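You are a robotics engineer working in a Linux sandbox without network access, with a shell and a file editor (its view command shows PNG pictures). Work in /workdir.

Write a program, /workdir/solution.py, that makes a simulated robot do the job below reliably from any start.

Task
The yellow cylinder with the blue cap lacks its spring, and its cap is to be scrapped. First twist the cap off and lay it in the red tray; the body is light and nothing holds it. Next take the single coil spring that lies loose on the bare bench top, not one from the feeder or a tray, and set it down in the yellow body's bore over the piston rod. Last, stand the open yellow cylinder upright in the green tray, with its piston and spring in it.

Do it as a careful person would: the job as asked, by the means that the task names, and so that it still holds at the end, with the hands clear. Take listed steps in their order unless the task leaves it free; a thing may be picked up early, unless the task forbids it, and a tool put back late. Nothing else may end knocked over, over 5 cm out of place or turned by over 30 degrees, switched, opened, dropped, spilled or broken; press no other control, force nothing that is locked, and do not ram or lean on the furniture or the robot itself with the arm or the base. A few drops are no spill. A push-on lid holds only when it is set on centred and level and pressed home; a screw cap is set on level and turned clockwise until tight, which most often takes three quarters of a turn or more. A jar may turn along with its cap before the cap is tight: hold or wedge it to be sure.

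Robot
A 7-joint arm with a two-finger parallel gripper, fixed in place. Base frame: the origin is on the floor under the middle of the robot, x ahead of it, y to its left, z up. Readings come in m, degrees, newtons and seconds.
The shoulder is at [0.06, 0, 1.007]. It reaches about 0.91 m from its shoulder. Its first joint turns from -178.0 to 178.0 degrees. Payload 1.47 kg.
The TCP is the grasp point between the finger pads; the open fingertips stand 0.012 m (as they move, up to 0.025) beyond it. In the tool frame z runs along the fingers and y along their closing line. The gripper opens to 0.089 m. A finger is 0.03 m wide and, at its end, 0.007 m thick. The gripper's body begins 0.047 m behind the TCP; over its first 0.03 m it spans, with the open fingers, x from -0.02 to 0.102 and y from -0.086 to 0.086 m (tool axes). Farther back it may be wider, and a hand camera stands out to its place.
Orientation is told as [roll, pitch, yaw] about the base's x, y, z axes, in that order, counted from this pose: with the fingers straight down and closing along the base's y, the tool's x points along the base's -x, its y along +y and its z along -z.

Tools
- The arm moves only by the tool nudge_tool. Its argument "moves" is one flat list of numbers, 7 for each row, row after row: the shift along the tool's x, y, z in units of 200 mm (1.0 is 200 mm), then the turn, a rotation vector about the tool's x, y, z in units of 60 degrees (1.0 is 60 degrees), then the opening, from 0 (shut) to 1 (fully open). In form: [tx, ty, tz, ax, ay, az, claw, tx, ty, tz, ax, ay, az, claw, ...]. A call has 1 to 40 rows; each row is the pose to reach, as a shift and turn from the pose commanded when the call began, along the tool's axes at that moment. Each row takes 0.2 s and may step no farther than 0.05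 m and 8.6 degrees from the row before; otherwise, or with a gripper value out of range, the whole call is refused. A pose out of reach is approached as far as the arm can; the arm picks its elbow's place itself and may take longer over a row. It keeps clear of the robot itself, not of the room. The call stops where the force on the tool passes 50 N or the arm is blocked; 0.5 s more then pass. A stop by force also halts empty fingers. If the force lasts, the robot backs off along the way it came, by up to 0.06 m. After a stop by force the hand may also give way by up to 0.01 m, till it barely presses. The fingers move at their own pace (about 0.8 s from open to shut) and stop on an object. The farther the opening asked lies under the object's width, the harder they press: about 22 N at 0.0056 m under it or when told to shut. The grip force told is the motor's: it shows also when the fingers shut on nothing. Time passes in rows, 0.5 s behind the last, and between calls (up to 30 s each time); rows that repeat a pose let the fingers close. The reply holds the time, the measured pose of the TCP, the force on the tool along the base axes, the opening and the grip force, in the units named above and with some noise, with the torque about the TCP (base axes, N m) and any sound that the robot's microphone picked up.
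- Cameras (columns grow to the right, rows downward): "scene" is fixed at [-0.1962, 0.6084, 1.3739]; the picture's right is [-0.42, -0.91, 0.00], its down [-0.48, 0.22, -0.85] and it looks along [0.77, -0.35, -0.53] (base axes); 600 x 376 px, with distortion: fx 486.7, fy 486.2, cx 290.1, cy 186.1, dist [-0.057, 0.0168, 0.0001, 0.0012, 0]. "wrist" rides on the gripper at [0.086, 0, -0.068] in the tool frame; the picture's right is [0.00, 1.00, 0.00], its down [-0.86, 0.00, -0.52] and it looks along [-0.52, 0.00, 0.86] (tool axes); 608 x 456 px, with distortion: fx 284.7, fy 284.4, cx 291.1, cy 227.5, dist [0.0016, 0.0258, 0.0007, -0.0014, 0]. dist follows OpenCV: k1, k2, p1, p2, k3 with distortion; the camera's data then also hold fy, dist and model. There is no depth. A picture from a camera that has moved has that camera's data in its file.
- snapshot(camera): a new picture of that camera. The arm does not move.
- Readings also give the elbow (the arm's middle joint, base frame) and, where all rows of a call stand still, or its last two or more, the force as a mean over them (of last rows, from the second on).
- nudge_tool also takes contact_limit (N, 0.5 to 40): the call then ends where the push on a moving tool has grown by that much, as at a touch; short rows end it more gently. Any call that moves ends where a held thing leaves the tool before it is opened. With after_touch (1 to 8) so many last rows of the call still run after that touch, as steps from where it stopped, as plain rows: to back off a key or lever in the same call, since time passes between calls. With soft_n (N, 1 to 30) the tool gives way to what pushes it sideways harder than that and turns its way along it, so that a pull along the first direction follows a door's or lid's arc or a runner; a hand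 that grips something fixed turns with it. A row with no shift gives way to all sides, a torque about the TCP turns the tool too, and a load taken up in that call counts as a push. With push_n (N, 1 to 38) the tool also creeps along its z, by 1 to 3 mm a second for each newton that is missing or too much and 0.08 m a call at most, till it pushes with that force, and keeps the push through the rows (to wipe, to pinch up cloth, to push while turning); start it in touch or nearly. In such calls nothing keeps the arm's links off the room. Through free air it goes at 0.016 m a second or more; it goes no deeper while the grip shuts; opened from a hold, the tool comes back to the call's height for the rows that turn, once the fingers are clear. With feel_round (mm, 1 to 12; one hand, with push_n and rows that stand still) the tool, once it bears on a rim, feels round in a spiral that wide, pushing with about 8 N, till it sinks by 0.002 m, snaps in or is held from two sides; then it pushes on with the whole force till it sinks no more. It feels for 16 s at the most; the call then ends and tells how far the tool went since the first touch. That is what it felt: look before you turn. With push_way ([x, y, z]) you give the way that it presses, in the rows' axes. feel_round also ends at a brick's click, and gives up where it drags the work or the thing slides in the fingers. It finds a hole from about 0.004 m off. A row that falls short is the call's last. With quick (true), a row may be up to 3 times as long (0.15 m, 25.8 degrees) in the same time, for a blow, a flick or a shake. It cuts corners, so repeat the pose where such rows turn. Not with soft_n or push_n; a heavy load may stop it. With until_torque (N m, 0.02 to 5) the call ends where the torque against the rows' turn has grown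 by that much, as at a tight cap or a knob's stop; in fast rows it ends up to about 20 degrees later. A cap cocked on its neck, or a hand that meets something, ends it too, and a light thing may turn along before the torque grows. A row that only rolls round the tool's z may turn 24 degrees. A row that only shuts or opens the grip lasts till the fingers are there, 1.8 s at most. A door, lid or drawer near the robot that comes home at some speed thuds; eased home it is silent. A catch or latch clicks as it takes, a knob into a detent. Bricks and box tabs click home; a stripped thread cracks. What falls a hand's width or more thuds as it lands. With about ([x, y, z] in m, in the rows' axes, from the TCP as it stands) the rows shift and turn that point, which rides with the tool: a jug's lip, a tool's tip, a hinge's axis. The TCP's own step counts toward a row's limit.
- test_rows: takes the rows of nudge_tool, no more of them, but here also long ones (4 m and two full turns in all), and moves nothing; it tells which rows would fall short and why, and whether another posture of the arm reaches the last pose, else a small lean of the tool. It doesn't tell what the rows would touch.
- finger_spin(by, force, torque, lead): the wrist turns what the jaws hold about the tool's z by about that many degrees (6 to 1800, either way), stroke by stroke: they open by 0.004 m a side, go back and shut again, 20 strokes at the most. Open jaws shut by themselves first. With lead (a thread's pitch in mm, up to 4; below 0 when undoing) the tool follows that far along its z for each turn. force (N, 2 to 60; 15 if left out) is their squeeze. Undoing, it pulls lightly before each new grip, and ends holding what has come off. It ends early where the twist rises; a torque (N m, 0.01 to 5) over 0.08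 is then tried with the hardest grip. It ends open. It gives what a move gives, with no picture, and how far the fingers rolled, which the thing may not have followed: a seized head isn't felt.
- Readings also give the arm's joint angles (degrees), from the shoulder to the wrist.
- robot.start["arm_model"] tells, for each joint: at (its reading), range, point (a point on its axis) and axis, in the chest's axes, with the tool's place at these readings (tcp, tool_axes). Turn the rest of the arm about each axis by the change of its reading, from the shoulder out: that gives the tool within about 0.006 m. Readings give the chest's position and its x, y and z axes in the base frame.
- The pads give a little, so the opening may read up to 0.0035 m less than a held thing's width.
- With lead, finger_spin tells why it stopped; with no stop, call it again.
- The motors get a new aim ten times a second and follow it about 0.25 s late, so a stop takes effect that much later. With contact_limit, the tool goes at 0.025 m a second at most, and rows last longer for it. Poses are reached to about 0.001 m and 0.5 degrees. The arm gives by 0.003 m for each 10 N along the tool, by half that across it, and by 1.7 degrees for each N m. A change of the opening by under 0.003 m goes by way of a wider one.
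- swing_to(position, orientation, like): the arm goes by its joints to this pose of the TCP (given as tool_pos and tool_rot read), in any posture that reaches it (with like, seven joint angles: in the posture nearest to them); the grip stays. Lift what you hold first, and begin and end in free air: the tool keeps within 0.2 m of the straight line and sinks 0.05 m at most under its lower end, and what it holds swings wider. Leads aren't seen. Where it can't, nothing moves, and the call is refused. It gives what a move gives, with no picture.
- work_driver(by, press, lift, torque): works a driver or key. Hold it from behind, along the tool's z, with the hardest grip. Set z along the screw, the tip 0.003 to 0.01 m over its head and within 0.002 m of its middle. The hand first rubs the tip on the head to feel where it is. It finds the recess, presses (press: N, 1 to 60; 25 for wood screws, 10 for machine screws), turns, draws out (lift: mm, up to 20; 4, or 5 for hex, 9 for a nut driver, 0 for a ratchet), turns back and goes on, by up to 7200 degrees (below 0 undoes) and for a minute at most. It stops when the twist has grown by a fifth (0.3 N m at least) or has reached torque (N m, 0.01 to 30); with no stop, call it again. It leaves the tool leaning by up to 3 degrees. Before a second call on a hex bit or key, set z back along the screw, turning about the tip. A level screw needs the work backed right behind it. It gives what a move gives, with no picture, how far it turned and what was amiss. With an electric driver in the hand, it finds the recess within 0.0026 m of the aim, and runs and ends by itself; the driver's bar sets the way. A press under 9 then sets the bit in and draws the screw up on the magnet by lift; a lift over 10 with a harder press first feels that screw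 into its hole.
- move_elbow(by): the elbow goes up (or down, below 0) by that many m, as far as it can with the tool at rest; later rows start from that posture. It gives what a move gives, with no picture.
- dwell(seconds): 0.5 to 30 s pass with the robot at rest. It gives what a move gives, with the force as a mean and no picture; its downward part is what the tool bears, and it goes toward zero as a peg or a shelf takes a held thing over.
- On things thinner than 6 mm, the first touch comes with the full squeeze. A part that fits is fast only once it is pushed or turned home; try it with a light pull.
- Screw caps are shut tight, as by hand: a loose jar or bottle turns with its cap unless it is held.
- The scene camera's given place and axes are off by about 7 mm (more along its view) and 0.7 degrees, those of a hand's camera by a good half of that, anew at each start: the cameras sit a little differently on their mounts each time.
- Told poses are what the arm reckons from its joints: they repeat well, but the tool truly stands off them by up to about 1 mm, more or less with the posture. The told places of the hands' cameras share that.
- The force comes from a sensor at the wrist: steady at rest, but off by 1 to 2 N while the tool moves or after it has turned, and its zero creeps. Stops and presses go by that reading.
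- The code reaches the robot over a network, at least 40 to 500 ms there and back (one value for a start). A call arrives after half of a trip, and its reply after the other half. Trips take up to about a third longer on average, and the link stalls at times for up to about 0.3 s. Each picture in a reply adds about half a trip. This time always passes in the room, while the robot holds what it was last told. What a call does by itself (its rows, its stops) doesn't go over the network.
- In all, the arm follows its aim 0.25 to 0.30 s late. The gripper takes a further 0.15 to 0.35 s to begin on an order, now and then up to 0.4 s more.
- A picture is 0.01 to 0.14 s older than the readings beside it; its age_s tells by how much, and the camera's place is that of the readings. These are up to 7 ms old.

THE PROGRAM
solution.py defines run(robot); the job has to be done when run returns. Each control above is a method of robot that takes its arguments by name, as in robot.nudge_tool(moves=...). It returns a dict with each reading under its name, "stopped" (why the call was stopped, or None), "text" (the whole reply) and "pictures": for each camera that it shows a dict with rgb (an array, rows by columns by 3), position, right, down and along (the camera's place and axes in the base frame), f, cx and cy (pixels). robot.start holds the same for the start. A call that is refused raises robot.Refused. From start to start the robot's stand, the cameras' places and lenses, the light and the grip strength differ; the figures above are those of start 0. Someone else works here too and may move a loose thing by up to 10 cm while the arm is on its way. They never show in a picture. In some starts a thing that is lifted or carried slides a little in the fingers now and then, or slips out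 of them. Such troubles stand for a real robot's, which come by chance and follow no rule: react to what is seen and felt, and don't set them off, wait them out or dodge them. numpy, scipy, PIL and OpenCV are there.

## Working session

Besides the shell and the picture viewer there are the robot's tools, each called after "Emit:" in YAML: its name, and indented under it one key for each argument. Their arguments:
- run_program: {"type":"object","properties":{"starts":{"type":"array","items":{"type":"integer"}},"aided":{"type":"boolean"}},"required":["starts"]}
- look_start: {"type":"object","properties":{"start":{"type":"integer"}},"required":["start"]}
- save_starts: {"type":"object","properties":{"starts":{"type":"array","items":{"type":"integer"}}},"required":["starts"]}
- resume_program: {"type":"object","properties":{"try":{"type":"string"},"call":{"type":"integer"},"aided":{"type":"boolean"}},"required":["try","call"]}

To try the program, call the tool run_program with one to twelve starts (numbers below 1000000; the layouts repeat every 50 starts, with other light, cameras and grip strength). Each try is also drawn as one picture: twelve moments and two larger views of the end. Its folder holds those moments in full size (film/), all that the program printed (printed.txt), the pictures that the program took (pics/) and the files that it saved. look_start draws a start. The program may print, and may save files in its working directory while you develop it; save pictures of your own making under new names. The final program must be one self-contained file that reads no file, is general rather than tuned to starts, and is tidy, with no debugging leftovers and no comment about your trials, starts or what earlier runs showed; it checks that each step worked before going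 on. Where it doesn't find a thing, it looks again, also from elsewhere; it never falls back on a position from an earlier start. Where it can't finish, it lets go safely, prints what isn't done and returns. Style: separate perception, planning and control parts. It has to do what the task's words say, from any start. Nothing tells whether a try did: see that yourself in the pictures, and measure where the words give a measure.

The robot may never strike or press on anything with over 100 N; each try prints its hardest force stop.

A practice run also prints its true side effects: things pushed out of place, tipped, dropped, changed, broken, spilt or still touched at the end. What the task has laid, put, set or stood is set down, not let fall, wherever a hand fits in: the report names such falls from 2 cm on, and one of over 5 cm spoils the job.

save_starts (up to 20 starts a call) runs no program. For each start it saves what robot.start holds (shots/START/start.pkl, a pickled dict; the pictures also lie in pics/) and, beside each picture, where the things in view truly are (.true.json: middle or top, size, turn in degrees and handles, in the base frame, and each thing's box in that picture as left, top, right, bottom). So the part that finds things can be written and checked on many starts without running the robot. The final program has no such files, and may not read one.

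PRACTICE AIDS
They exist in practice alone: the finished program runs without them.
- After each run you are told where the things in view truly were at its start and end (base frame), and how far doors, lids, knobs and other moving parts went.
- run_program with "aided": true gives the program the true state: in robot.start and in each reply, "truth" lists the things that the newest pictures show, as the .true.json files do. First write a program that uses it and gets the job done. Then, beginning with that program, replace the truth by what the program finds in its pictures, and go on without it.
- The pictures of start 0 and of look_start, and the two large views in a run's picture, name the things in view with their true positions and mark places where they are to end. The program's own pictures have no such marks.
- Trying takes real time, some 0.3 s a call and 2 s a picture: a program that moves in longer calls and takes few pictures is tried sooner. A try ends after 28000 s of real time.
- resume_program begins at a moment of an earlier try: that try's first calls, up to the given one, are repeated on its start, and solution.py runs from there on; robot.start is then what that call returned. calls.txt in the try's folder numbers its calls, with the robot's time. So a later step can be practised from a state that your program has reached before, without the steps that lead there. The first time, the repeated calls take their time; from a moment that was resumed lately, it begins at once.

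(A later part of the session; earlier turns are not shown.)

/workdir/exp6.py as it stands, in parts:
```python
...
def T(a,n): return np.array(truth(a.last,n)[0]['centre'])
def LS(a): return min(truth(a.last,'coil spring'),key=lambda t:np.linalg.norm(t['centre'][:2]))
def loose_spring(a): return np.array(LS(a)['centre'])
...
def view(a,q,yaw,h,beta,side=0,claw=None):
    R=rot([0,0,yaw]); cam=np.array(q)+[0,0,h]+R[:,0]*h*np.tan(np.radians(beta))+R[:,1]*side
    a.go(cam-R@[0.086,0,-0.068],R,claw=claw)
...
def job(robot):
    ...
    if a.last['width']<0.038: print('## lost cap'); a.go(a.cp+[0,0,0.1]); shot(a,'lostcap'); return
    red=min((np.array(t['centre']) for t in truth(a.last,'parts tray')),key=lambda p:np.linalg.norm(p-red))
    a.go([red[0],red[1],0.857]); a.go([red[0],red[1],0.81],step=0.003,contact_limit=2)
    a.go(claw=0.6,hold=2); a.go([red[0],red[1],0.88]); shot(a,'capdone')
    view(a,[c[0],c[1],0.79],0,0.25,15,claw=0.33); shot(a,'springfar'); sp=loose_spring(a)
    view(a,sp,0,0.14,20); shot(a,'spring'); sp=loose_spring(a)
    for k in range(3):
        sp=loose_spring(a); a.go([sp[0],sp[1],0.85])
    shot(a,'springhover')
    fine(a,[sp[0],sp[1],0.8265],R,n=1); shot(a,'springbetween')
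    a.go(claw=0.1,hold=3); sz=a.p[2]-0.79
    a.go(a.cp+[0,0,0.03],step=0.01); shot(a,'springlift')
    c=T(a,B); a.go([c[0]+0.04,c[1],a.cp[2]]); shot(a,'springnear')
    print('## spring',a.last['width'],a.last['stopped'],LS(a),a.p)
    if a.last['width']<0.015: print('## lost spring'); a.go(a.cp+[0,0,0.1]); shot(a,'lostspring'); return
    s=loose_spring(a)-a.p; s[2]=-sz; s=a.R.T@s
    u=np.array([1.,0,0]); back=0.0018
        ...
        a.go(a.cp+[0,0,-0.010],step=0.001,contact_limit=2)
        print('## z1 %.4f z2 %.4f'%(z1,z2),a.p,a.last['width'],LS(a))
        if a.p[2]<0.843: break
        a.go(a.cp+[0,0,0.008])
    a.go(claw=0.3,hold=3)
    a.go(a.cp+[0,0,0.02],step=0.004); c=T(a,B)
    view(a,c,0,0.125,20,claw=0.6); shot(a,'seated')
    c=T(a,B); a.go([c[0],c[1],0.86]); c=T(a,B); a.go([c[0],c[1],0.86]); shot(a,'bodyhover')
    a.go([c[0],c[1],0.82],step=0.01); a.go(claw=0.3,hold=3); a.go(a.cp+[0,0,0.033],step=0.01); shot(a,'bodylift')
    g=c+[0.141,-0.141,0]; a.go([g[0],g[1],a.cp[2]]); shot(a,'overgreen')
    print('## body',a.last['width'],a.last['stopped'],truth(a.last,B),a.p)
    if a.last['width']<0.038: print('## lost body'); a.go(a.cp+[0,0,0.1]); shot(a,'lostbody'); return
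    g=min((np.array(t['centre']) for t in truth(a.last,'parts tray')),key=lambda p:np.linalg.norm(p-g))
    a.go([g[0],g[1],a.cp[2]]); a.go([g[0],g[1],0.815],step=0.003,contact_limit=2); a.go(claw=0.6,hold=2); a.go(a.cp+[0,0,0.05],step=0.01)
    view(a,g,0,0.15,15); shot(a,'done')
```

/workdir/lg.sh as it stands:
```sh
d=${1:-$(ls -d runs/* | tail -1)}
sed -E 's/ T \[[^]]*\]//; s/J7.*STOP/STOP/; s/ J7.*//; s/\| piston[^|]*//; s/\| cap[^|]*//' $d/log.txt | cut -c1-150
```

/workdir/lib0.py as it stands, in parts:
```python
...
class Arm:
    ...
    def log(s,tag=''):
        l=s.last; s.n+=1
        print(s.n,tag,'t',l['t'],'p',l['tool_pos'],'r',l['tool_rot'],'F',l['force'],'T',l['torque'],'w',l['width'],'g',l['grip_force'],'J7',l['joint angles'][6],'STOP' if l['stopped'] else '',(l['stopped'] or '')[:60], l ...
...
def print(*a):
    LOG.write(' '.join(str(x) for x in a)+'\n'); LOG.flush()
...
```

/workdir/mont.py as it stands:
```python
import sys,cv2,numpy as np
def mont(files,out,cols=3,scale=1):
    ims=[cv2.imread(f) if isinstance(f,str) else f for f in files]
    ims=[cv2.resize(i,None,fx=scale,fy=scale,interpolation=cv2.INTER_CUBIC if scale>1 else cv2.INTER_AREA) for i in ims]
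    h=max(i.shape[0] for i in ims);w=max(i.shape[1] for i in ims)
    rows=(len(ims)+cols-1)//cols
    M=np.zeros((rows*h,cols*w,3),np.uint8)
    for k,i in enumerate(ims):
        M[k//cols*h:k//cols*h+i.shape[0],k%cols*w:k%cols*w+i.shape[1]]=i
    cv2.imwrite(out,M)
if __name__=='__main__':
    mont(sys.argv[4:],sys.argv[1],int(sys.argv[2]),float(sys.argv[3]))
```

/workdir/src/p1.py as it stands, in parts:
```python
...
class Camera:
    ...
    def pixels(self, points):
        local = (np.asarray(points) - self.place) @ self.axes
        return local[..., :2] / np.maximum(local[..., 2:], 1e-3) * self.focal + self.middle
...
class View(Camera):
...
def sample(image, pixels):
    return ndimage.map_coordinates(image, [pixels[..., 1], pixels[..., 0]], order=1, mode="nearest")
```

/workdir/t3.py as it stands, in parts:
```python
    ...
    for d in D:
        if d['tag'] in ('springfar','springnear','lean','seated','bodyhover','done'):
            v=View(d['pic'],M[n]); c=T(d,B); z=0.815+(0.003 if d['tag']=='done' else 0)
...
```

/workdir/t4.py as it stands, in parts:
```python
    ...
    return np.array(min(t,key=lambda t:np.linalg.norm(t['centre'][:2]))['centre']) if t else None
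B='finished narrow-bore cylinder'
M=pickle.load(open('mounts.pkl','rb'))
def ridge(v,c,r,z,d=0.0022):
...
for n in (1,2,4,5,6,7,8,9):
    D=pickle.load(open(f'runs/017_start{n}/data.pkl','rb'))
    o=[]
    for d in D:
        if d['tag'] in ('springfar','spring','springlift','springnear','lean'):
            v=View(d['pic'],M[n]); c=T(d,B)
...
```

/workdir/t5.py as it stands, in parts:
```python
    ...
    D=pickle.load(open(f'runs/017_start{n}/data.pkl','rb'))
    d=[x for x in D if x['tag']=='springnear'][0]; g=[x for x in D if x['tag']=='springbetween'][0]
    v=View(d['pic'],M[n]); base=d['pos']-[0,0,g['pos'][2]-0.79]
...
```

View /workdir/v/c.png

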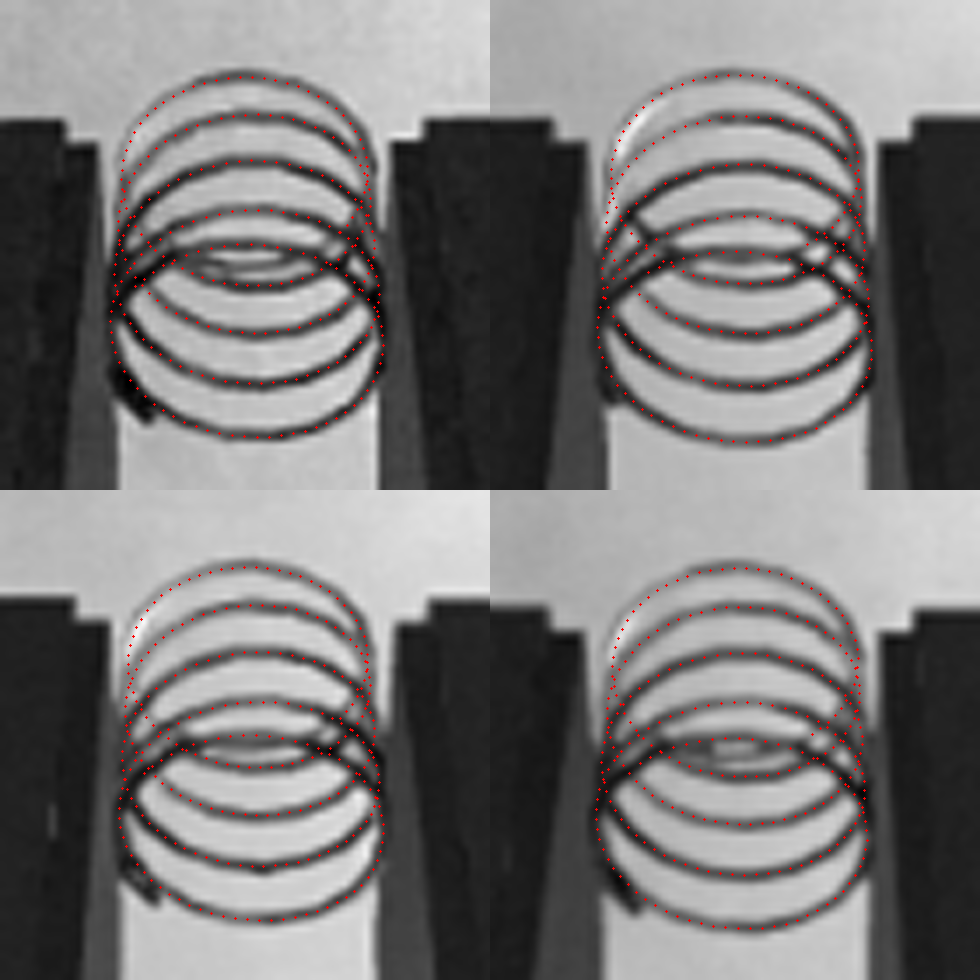

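```bash
cd /workdir && cat > src/p3.py <<'E'
SPRING_R, SPRING_H, WIRE_R = 0.00865, 0.017, 0.00815
RIM_R, BORE_RING_R, BORE_H = 0.0185, 0.0105, 0.0217

def best_on_grid(score, start, spans, steps, rounds=4):
    pose, steps = np.array(start, float), np.array(steps, float)
    counts = np.round(np.array(spans) / steps).astype(int)
    for _ in range(rounds):
        grid = np.stack(np.meshgrid(*[np.arange(-n, n + 1) for n in counts], indexing="ij"), -1)
        poses = pose + grid.reshape(-1, len(pose)) * steps
        scores = score(poses)
        pose = poses[np.argmax(scores)]
        counts, steps = np.minimum(counts, 2), steps / 2
    return pose, scores.max()

def ring_score(view, feet):
    total = 0
    for radius, height in ((RIM_R, BODY_H), (BORE_RING_R, BORE_H)):
        inner, crest, outer = (sample(view.chroma["yellow"], view.pixels(feet[:, None] + height * UP + r * CIRCLE))
                               for r in (radius - 0.0022, radius, radius + 0.0022))
        total += (crest - np.maximum(inner, outer)).mean(1) / (np.percentile(crest, 80, axis=1) + 0.25)
    return total / 2

def helix(phases):
    t = np.linspace(0, 5, 121)
    angle = 2 * np.pi * t + np.asarray(phases)[:, None]
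    z = np.interp(t, [0, 0.75, 4.25, 5], [-0.0081, -0.0078, 0.0078, 0.0081])
    return np.stack([WIRE_R * np.cos(angle), WIRE_R * np.sin(angle), z + 0 * angle], -1)

def curvature(view):
    if not hasattr(view, "_h"):
        g = np.log(view.grey + 0.15)
        valid = ~ndimage.binary_dilation(view.coloured | view.dark | ~view.inside, iterations=2)
        view._h = [ndimage.gaussian_filter(g, 0.9, order=o) * valid for o in ((0, 2), (1, 1), (2, 0))]
        view.valid = valid
    return view._h

def wire_score(view, wires):
    px = view.pixels(wires)
    t = np.gradient(px, axis=-2); t /= np.linalg.norm(t, axis=-1, keepdims=True) + 1e-9
    xx, xy, yy = (sample(h, px) for h in curvature(view))
    along = xx * t[..., 0] ** 2 + 2 * xy * t[..., 0] * t[..., 1] + yy * t[..., 1] ** 2
    across = xx + yy - along
    across = np.where(across > 0, across, -0.6 * across)
    return (np.sqrt(across) - np.sqrt(np.abs(along))).mean(-1)

def fit_spring(view, centre, axes=np.eye(3), span=0.005):
    def score(poses):
        local = helix(poses[:, 2]); local[..., :2] += poses[:, None, :2]
        return wire_score(view, centre + local @ axes.T)
    pose, s = best_on_grid(score, [0, 0, 0], [span, span, np.pi * 6 / 7], [0.0007, 0.0007, 2 * np.pi / 7])
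    return centre + axes[:, :2] @ pose[:2], s, pose[2]

def spring_spots(view, bench):
    xx, xy, yy = curvature(view)
    busy = np.sqrt(np.sqrt((xx - yy) ** 2 + 4 * xy ** 2))
    quiet = np.median(busy[view.valid])
    return busy, quiet
E
cat > t6.py <<'E'
import pickle,sys,time
for f in '123': exec(open(f'src/p{f}.py').read())
from mont import mont
np.set_printoptions(precision=2,suppress=True,linewidth=200)
def T(d,name):
    t=[x for x in d['truth'] if x['name']==name]
    return np.array(min(t,key=lambda t:np.linalg.norm(t['centre'][:2]))['centre']) if t else None
B='finished narrow-bore cylinder'
M=pickle.load(open('mounts.pkl','rb'))
ims=[]
rng=np.random.default_rng(0)
for n in (1,2,4,5,6,7,8,9):
    D=pickle.load(open(f'runs/017_start{n}/data.pkl','rb'))
    o=[];o2=[]
    for d in D:
        if d['tag'] in ('over','springfar','spring','springhover','springbetween','springlift','springnear'):
            v=View(d['pic'],M[n]); c=T(d,'coil spring')
            if c is None: continue
            if c[2]<0.8: c[2]=0.7985
            t=time.time(); p,s,ph=fit_spring(v,c+[*rng.uniform(-.003,.003,2),0]); dt=time.time()-t
            o.append(f"{d['tag'][-4:]}{(p-c)[:2]*1000} {s:.3f} {np.degrees(ph):.0f}")
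            if d['tag']=='springfar' and n in (2,5,7,9):
                b,q=spring_spots(v,0.79); ims.append(np.clip(cv2.GaussianBlur(b,(0,0),2)*800,0,255).astype(np.uint8)[...,None].repeat(3,2))
        if d['tag'] in ('cal','twisted','caplift','springfar','springnear','lean','seated','bodyhover','bodylift','done'):
            v=View(d['pic'],M[n]); c=T(d,B); c[2]-=0.0125
            if c[2]<0.7905: c[2]=0.79
            p,s=best_on_grid(lambda P:ring_score(v,P),c+[*rng.uniform(-.003,.003,2),0],[.006,.006,0],[.001,.001,1])
            o2.append(f"{d['tag'][-4:]}"+(f"{(p-c)[:2]*1000}" if d['tag']!='cal' else '')+f" {s:.2f}")
    print(n,' '.join(o),round(dt,2)); print('     ',' '.join(o2))
mont(ims,'v/c.png',2,1)
E
python3 t6.py
```

```text
1 over[ 3.01 -3.92] 0.072 129 gfar[-0.15  1.81] 0.070 129 ring[ 0.24 -0.17] 0.133 -154 over[1.22 0.09] 0.143 -13 ween[2.81 0.17] 0.146 77 lift[ 0.59 -0.58] 0.206 -39 near[ 0.61 -0.4 ] 0.230 -39 0.05
      cal 94.16 cal 17.74 cal 29.28 cal 113.69 cal 29.19 cal 28.87 sted[0.38 1.05] 47.77 lift[ 3.68 -2.75] 38.39 gfar[0.29 0.37] 0.26 near[0.69 0.33] 0.33 lean[0.65 0.24] 0.16 ated[ 0.54 -0.54] 0.31 over[ 0.48 -0.48] 0.24 lift[1.18 0.43] 0.11 done[0.32 0.03] 0.33
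2 over[-0.04 -0.28] 0.068 116 gfar[-0.44  1.71] 0.077 167 ring[0.21 0.73] 0.153 116 over[0.07 0.7 ] 0.139 -13 ween[0.16 0.73] 0.140 13 lift[1.48 0.54] 0.204 77 near[0.87 0.86] 0.238 -26 0.06
      cal 200.32 cal 36.03 cal 24.16 cal 71.83 cal 67.39 cal 89.08 sted[-4.62 -4.81] 127.98 lift[ 3.43 -5.81] 47.03 gfar[0.17 0.66] 0.28 near[-0.03  0.47] 0.35 lean[-0.43  0.26] 0.21 ated[0.3  1.23] 0.33 over[0.43 1.21] 0.26 lift[0.74 0.41] 0.14 done[ 0.39 -0.03] 0.36
4 over[-1.17 -1.25] 0.063 90 gfar[-0.34  1.1 ] 0.072 -51 ring[-0.28  0.67] 0.130 -51 over[0.44 0.42] 0.118 51 ween[0.41 0.25] 0.124 19 lift[ 0.91 -0.15] 0.175 64 near[-0.23 -0.15] 0.210 -13 0.06
      cal 50.02 cal 17.42 cal 44.20 cal 42.05 cal 17.31 cal 90.27 sted[-0.19  1.54] 33.92 lift[1.85 4.23] 34.21 gfar[-0.38  0.02] 0.25 near[-0.56 -0.29] 0.34 lean[-0.58 -0.25] 0.20 ated[-0.57  0.45] 0.33 over[-0.3   0.48] 0.24 lift[-0.25  0.48] 0.12 done[ 0.39 -0.18] 0.33
5 over[-2.34  1.15] 0.037 -51 gfar[-1.1   1.29] 0.058 154 ring[-0.39  0.25] 0.101 51 over[-0.75 -0.14] 0.101 -51 ween[-1.49 -0.19] 0.091 -96 lift[-0.98 -0.33] 0.148 -39 near[-0.33  0.06] 0.168 0 0.05
      cal 35.43 cal 39.12 cal 104.01 cal 39.15 cal 102.54 cal 71.30 sted[2.76 1.81] 32.26 lift[1.49 1.98] 21.40 gfar[-0.28  0.29] 0.20 near[-0.22 -0.15] 0.30 lean[-0.76  0.05] 0.20 ated[-1.09  0.06] 0.29 over[-1.06 -0.03] 0.19 lift[-0.73  0.35] 0.09 done[-0.22  0.25] 0.32
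6 over[-0.74 -1.62] 0.070 90 gfar[-0.61  0.6 ] 0.069 -154 ring[-0.19 -0.16] 0.136 -26 over[0.23 0.05] 0.117 0 ween[1.56 0.27] 0.134 84 lift[-0.41  0.44] 0.079 -39 near[-0.99  0.41] 0.220 -77 0.06
      cal 102.72 cal 18.59 cal 96.63 cal 171.74 cal 73.90 cal 163.66 sted[ 4.04 -1.97] 1726.98 lift[ 2.64 -5.72] 9.94 gfar[-0.96  0.14] 0.26 near[-0.63  0.09] 0.33 lean[-1.19  0.08] 0.23 ated[-0.5   0.23] 0.33 over[-0.47  0.37] 0.25 lift[-1.26  0.33] 0.13 done[-0.9   0.22] 0.34
7 over[-2.41  2.4 ] 0.073 39 gfar[-1.82 -0.57] 0.071 141 ring[ 0.41 -0.55] 0.100 0 over[ 0.22 -0.43] 0.113 -39 ween[ 0.93 -0.84] 0.106 39 lift[ 0.54 -0.88] 0.170 -51 near[ 0.43 -1.66] 0.191 -26 0.06
      cal 50.28 cal 30.59 cal 28.49 cal 97.67 cal 22.00 cal 37.18 sted[-6.44  0.97] 27.16 lift[2.18 1.85] 17.67 gfar[ 0.1  -0.22] 0.21 near[-0.29 -0.44] 0.31 lean[-0.34 -0.84] 0.16 ated[ 0.02 -0.85] 0.31 over[ 0.   -0.64] 0.23 lift[-0.2  -0.32] 0.11 done[ 0.15 -0.52] 0.31
8 over[ 1.36 -0.93] 0.069 -90 gfar[-0.4   1.52] 0.068 167 ring[0.16 0.12] 0.132 -90 over[ 1.21 -0.16] 0.122 51 ween[0.57 0.24] 0.129 0 lift[ 0.82 -0.08] 0.180 -26 near[0.68 0.08] 0.202 -39 0.06
      cal 497.61 cal 107.29 cal 19.43 cal 140.19 cal 63.69 cal 54.89 sted[ 6.13 -0.66] 31.44 lift[ 3.15 -4.73] 73.62 gfar[0.56 0.08] 0.23 near[ 0.36 -0.02] 0.32 lean[ 0.23 -0.06] 0.20 ated[ 0.88 -0.  ] 0.31 over[0.99 0.27] 0.23 lift[ 0.66 -0.04] 0.11 done[-0.18 -0.75] 0.32
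9 over[1.49 1.29] 0.058 51 gfar[ 1.46 -0.  ] 0.071 -26 ring[ 0.65 -0.49] 0.115 -13 over[0.69 0.56] 0.128 0 ween[2.01 0.46] 0.131 90 lift[ 0.25 -0.27] 0.184 -13 near[0.35 0.26] 0.217 -26 0.05
      cal 50.82 cal 26.71 cal 12.87 cal 33.66 cal 26.96 cal 33.52 sted[ 0.89 -1.86] 80.21 lift[ 2.18 -2.41] 366.06 gfar[ 0.55 -0.15] 0.25 near[-0.55  0.78] 0.34 lean[-1.2   0.63] 0.20 ated[0.17 0.44] 0.33 over[0.35 0.57] 0.23 lift[0.37 0.7 ] 0.12 done[-0.21  0.04] 0.31
```

View /workdir/v/c.png

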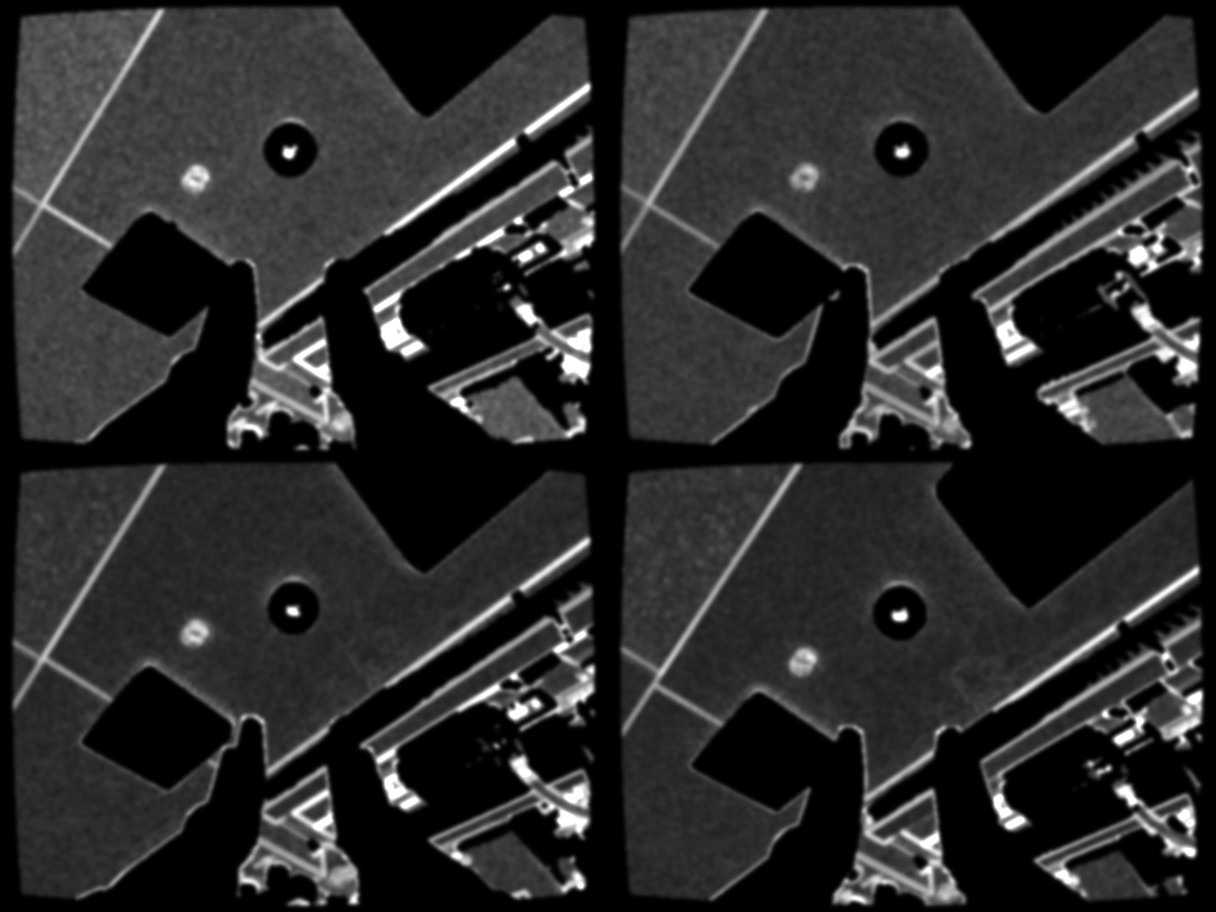

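```bash
cd /workdir && cat > src/p3.py <<'E'
SPRING_R, SPRING_H, WIRE_R = 0.00865, 0.017, 0.00815
RIM_R, BORE_RING_R, BORE_H = 0.0185, 0.0105, 0.0217

def best_on_grid(score, start, spans, steps, rounds=4):
    pose, steps = np.array(start, float), np.array(steps, float)
    counts = np.round(np.array(spans) / steps).astype(int)
    for _ in range(rounds):
        grid = np.stack(np.meshgrid(*[np.arange(-n, n + 1) for n in counts], indexing="ij"), -1)
        poses = pose + grid.reshape(-1, len(pose)) * steps
        scores = score(poses)
        pose = poses[np.argmax(scores)]
        counts, steps = np.minimum(counts, 2), steps / 2
    return pose, scores.max()

def ring_score(view, feet):
    total = 0
    for radius, height in ((RIM_R, BODY_H), (BORE_RING_R, BORE_H)):
        inner, crest, outer = (np.maximum(0, sample(view.chroma["yellow"], view.pixels(feet[:, None] + height * UP + r * CIRCLE)))
                               for r in (radius - 0.0022, radius, radius + 0.0022))
        total += (crest - np.maximum(inner, outer)).mean(1) / (np.percentile(crest, 80, axis=1) + 0.25)
    return total / 2

def helix(phase):
    t = np.linspace(0, 5, 141)
    angle = 2 * np.pi * t + phase
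    z = np.interp(t, [0, 0.75, 4.25, 5], [-0.0081, -0.0078, 0.0078, 0.0081])
    return np.stack([WIRE_R * np.cos(angle), WIRE_R * np.sin(angle), z], -1)

def curvature(view):
    if not hasattr(view, "_h"):
        g = np.clip(90 * np.log(view.grey / 0.15 + 1), 0, 255)
        g = (g - cv2.medianBlur(g.astype(np.uint8), MED)) / 90
        view._h = [ndimage.gaussian_filter(g, SIG, order=o) * ~view.coloured for o in ((0, 2), (1, 1), (2, 0))]
    return view._h
MED=9; SIG=0.9
def wire_score(view, wires, glint):
    px = view.pixels(wires)
    t = np.gradient(px, axis=-2); t /= np.linalg.norm(t, axis=-1, keepdims=True) + 1e-9
    xx, xy, yy = (sample(h, px) for h in curvature(view))
    along = xx * t[..., 0] ** 2 + 2 * xy * t[..., 0] * t[..., 1] + yy * t[..., 1] ** 2
    across = xx + yy - along
    return (np.sqrt(np.abs(across)) * np.where(across > 0, 1, glint) - np.sqrt(np.abs(along))).mean(-1)

def fit_spring(view, centre, axes=np.eye(3), span=0.005, glint=0.7):
    fits = []
    for phase in np.linspace(0, 2 * np.pi, 12, endpoint=False):
        wire = helix(phase) @ axes.T
        fits.append(best_on_grid(lambda shifts: wire_score(view, centre + (shifts @ axes[:, :2].T)[:, None] + wire, glint),
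                                 [0, 0], [span, span], [0.0006, 0.0006], rounds=3) + (phase,))
    shift, s, phase = max(fits, key=lambda f: f[1])
    return centre + axes[:, :2] @ shift, s, phase
E
cat > t6.py <<'E'
import pickle,sys,time
for f in '123': exec(open(f'src/p{f}.py').read())
np.set_printoptions(precision=1,suppress=True,linewidth=200)
def T(d,name):
    t=[x for x in d['truth'] if x['name']==name]
    return np.array(min(t,key=lambda t:np.linalg.norm(t['centre'][:2]))['centre']) if t else None
M=pickle.load(open('mounts.pkl','rb'))
rng=np.random.default_rng(0)
for MED,SIG,G in ((9,0.9,0.7),(9,0.9,0.9),(7,0.7,0.8)):
  print(MED,SIG,G)
  for n in (1,2,4,5,6,7,8,9):
    D=pickle.load(open(f'runs/017_start{n}/data.pkl','rb'))
    o=[];o2=[]
    for d in D:
        if d['tag'] in ('springfar','spring','springhover','springbetween','springlift','springnear'):
            v=View(d['pic'],M[n]); c=T(d,'coil spring')
            if c is None: continue
            held=c[2]>0.8
            if not held: c[2]=0.7985
            else: c=d['pos']-[0,0,gz-0.7985]
            if d['tag']=='springbetween': gz=d['pos'][2]; c[:2]=d['pos'][:2]
            t=time.time(); p,s,ph=fit_spring(v,c+[*rng.uniform(-.003,.003,2),0],glint=0 if held else G); dt=time.time()-t
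            o.append(f"{d['tag'][-4:]}{(p-c)[:2]*1000} {s:.2f} {np.degrees(ph):.0f}")
    print(n,' '.join(o),round(dt,2))
E
python3 t6.py
```

```text
9 0.9 0.7
1 gfar[-0.1  0.9] 0.07 120 ring[ 0.7 -0.1] 0.12 300 over[0.8 0.1] 0.14 300 ween[2.4 0.6] 0.16 0 lift[1.6 0.2] 0.24 330 near[1.1 0.3] 0.24 330 0.1
2 gfar[-0.3  0.8] 0.06 330 ring[-0.4  0.9] 0.15 330 over[0.1 0.8] 0.13 0 ween[-0.8 -0. ] 0.15 0 lift[-0.3  0.9] 0.27 330 near[-1.2  1.2] 0.28 300 0.1
4 gfar[-0.5  0.8] 0.05 330 ring[-0.   0.6] 0.11 0 over[-0.2  0.5] 0.12 330 ween[0.4 0.4] 0.14 0 lift[ 0.2 -0. ] 0.22 330 near[-0.6  0.2] 0.23 300 0.1
5 gfar[-1.1  1.1] 0.05 120 ring[-0.7  0. ] 0.09 330 over[-0. -0.] 0.09 30 ween[-1.7 -1. ] 0.10 270 lift[-1.  -0.5] 0.18 330 near[-1.5  0.6] 0.19 330 0.1
6 gfar[-0.4  0.3] 0.06 300 ring[-0.4 -0.1] 0.12 300 over[-0.1  0.1] 0.11 330 ween[-0.4  0.6] 0.13 0 lift[0.3 0.6] 0.07 270 near[-0.4  0.6] 0.26 300 0.11
7 gfar[-0.9  0.3] 0.05 180 ring[ 0.1 -0.6] 0.08 240 over[ 0.9 -0.5] 0.11 30 ween[-0.  -0.9] 0.12 0 lift[ 0.7 -0.1] 0.20 330 near[0.3 0. ] 0.21 330 0.11
8 gfar[-0.2  1.2] 0.06 150 ring[-0.   0.2] 0.12 210 over[-0. -0.] 0.11 270 ween[ 0.3 -0.1] 0.13 0 lift[0.6 0.6] 0.21 330 near[0.  0.8] 0.23 330 0.1
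9 gfar[ 1.3 -0.2] 0.06 300 ring[ 0.1 -0.3] 0.10 210 over[0.8 0.5] 0.12 0 ween[1.1 0.6] 0.14 0 lift[0.4 0.7] 0.22 330 near[0.2 0.5] 0.23 330 0.1
9 0.9 0.9
1 gfar[-0.2  0.9] 0.08 120 ring[ 0.7 -0. ] 0.14 300 over[1.7 0. ] 0.15 30 ween[2.4 0.6] 0.18 0 lift[1.6 0.1] 0.24 330 near[1.  0.2] 0.24 330 0.11
2 gfar[-0.1  1.1] 0.08 300 ring[-0.4  0.9] 0.17 330 over[0.4 0.7] 0.15 30 ween[-0.7  0.1] 0.18 0 lift[-0.3  0.8] 0.27 330 near[-1.3  1.2] 0.28 300 0.12
4 gfar[-0.5  0.8] 0.07 330 ring[-0.1  0.7] 0.13 0 over[-0.2  0.4] 0.13 330 ween[0.4 0.3] 0.16 0 lift[ 0.1 -0.1] 0.23 330 near[-0.5  0.3] 0.23 300 0.11
5 gfar[0.5 0.7] 0.06 60 ring[-0.8  0.1] 0.10 240 over[-0.  0.] 0.11 30 ween[-0.7 -0.9] 0.12 330 lift[-0.9 -0.5] 0.18 330 near[-1.5  0.6] 0.19 330 0.1
6 gfar[-0.6  0.8] 0.08 150 ring[-0.3 -0. ] 0.14 300 over[-0.2  0. ] 0.13 330 ween[-0.4  0.5] 0.16 0 lift[0.5 0.5] 0.07 270 near[-0.5  0.6] 0.26 300 0.1
7 gfar[ 0.1 -1.5] 0.07 60 ring[ 0.1 -0.5] 0.09 240 over[ 0.8 -0.6] 0.13 30 ween[ 0.1 -0.9] 0.14 0 lift[ 0.6 -0.1] 0.20 330 near[ 0.3 -0.1] 0.21 330 0.11
8 gfar[-0.3  1.1] 0.07 150 ring[0.1 0.1] 0.14 210 over[ 1.7 -0.3] 0.13 90 ween[0.8 0.1] 0.15 30 lift[0.6 0.5] 0.21 330 near[0.  0.9] 0.23 330 0.1
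9 gfar[ 1.1 -0.3] 0.08 300 ring[ 0.1 -0.2] 0.12 210 over[0.7 0.4] 0.14 0 ween[0.9 0.7] 0.16 330 lift[0.4 0.8] 0.22 330 near[0.1 0.5] 0.23 330 0.1
7 0.7 0.8
1 gfar[-0.  1.] 0.08 120 ring[ 0.5 -0. ] 0.15 270 over[ 1.7 -0. ] 0.18 30 ween[2.4 0.7] 0.20 0 lift[1.6 0.2] 0.30 330 near[1.  0.3] 0.29 330 0.09
2 gfar[-0.1  1.1] 0.10 330 ring[-0.4  1. ] 0.19 330 over[0.3 0.7] 0.18 30 ween[-0.7  0.1] 0.20 0 lift[-0.5  0.9] 0.32 300 near[-1.3  1.2] 0.34 300 0.09
4 gfar[-0.3  0.6] 0.07 330 ring[-0.2  0.8] 0.14 300 over[0.1 0.5] 0.15 0 ween[0.3 0.3] 0.17 0 lift[ 0.1 -0.1] 0.26 330 near[-0.5  0.2] 0.27 300 0.11
5 gfar[-0.6  0.7] 0.06 300 ring[-0.5  0.1] 0.10 330 over[-0.3 -0.1] 0.11 0 ween[-0.6 -0.9] 0.12 0 lift[-0.9 -0.6] 0.20 330 near[-1.6  0.5] 0.21 330 0.09
6 gfar[-0.1  0.4] 0.09 300 ring[ 0.  -0.3] 0.15 30 over[0.2 0.2] 0.15 0 ween[-0.4  0.7] 0.17 0 lift[0.5 0.7] 0.09 300 near[-0.4  0.6] 0.33 300 0.11
7 gfar[-0.5  0.9] 0.07 150 ring[ 0.1 -0.6] 0.09 210 over[ 0.8 -0.5] 0.15 30 ween[ 0.1 -1. ] 0.15 0 lift[ 0.6 -0. ] 0.24 330 near[0.4 0. ] 0.24 330 0.1
8 gfar[-0.2  1. ] 0.07 150 ring[0.2 0.1] 0.16 300 over[ 0.9 -0.1] 0.15 0 ween[0.7 0. ] 0.17 30 lift[0.5 0.6] 0.25 330 near[-0.   0.8] 0.27 330 0.1
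9 gfar[ 1.3 -0.5] 0.09 330 ring[ 0.2 -0.2] 0.13 240 over[0.8 0.5] 0.15 0 ween[1.1 0.6] 0.17 0 lift[0.4 0.8] 0.26 330 near[0.3 0.4] 0.27 330 0.09
```

```bash
cd /workdir && ./lg.sh runs/017_start6 | sed -n '44,66p'; python3 - <<'E'
import pickle,cv2,numpy as np
from mont import mont
D=pickle.load(open('runs/017_start6/data.pkl','rb'))
ims=[]
for d in D:
    if d['tag'] in ('springbetween','springlift','springnear'):
        ims.append(d['pic']['rgb'][:,:,::-1].copy()); print(d['tag'],d['pos'],d['pic']['position'],d['pic']['age_s'],d['width'],[t for t in d['truth'] if t['name']=='coil spring'])
mont(ims,'v/c.png',3,0.8)
E
```

```text
## z1 0.8071 z2 0.8064 [0.4214 0.4465 0.8398] 0.0173 {'name': 'coil spring', 'centre': [0.421, 0.447, 0.812], 'size': [0.017, 0.017, 0.017], 'yaw': -6
41  t 81.9 p [0.4214, 0.4465, 0.8398] r [0.2, -0.2, -0.1] F [0.1, 0.3, 0.2] w 0.0265 g 0.0
42  t 83.8 p [0.4214, 0.4461, 0.8595] r [0.3, -0.2, -0.1] F [0.2, 0.0, 0.1] w 0.0265 g 0.0
43  t 85.0 p [0.4623, 0.4471, 0.859] r [-0.3, 0.2, 0.0] F [-0.1, 0.1, 0.0] w 0.0531 g 0.0
44  t 86.6 p [0.4208, 0.4471, 0.8601] r [-0.3, 0.1, 0.0] F [-0.1, 0.4, -0.1] w 0.0531 g 0.0
45  t 87.6 p [0.4209, 0.4468, 0.8601] r [-0.3, 0.1, 0.0] F [0.0, 0.0, 0.2] w 0.0531 g 0.0
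46  t 89.7 p [0.4209, 0.4471, 0.8198] r [-0.3, 0.2, 0.0] F [-0.1, -0.1, 0.2] w 0.0531 g 0.1
47  t 91.8 p [0.4209, 0.4471, 0.82] r [-0.3, 0.1, 0.0] F [-0.2, 0.0, 0.4] w 0.0396 g 27.7
48  t 93.5 p [0.4215, 0.447, 0.8533] r [-0.3, 0.1, 0.0] F [-0.3, 0.0, -0.1] w 0.0396 g 28.0
49  t 96.5 p [0.5613, 0.3062, 0.8539] r [-0.3, 0.2, 0.0] F [-0.2, 0.3, -0.1] w 0.0396 g 27.3
## body 0.0396 None [{'name': 'finished narrow-bore cylinder', 'centre': [0.562, 0.306, 0.837], 'size': [0.04, 0.04, 0.025], 'yaw': -40.0, 'tilt': 0, 
50  t 98.6 p [0.5574, 0.3046, 0.854] r [-0.3, 0.2, 0.0] F [-0.2, 0.3, 0.0] w 0.0396 g 27.7
51  t 101.8 p [0.5582, 0.3037, 0.8239] r [-0.3, 0.2, 0.0] F [-0.3, -0.3, 0.2] w 0.0396 g 28.0 STOP stopped in row 12: the force on the tool changed by
52  t 103.8 p [0.5582, 0.3038, 0.8239] r [-0.3, 0.2, 0.0] F [-0.2, -0.2, -0.1] w 0.0536 g 0.2
53  t 105.8 p [0.5573, 0.3039, 0.8738] r [-0.3, 0.2, 0.0] F [-0.1, 0.0, -0.1] w 0.0536 g 0.1
54  t 106.9 p [0.6032, 0.3039, 0.8843] r [0.3, -0.2, 0.1] F [0.0, 0.0, 0.2] w 0.0536 g 0.1
springbetween [0.4467 0.3078 0.8271] [0.3595 0.3086 0.8949] 0.053 0.0288 [{'name': 'coil spring', 'centre': [0.446, 0.308, 0.798], 'size': [0.017, 0.017, 0.017], 'yaw': -61.0, 'tilt': 0, 'foot_top_z': [0.79, 0.807]}]
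springlift [0.4457 0.3078 0.8563] [0.3587 0.3084 0.9246] 0.031 0.0173 [{'name': 'coil spring', 'centre': [0.446, 0.308, 0.829], 'size': [0.017, 0.017, 0.017], 'yaw': -61.0, 'tilt': 0, 'foot_top_z': [0.821, 0.838]}]
springnear [0.4584 0.4468 0.8567] [0.3715 0.4474 0.9239] 0.03 0.0173 [{'name': 'coil spring', 'centre': [0.458, 0.447, 0.829], 'size': [0.017, 0.017, 0.017], 'yaw': -61.0, 'tilt': 0, 'foot_top_z': [0.82, 0.837]}]
```

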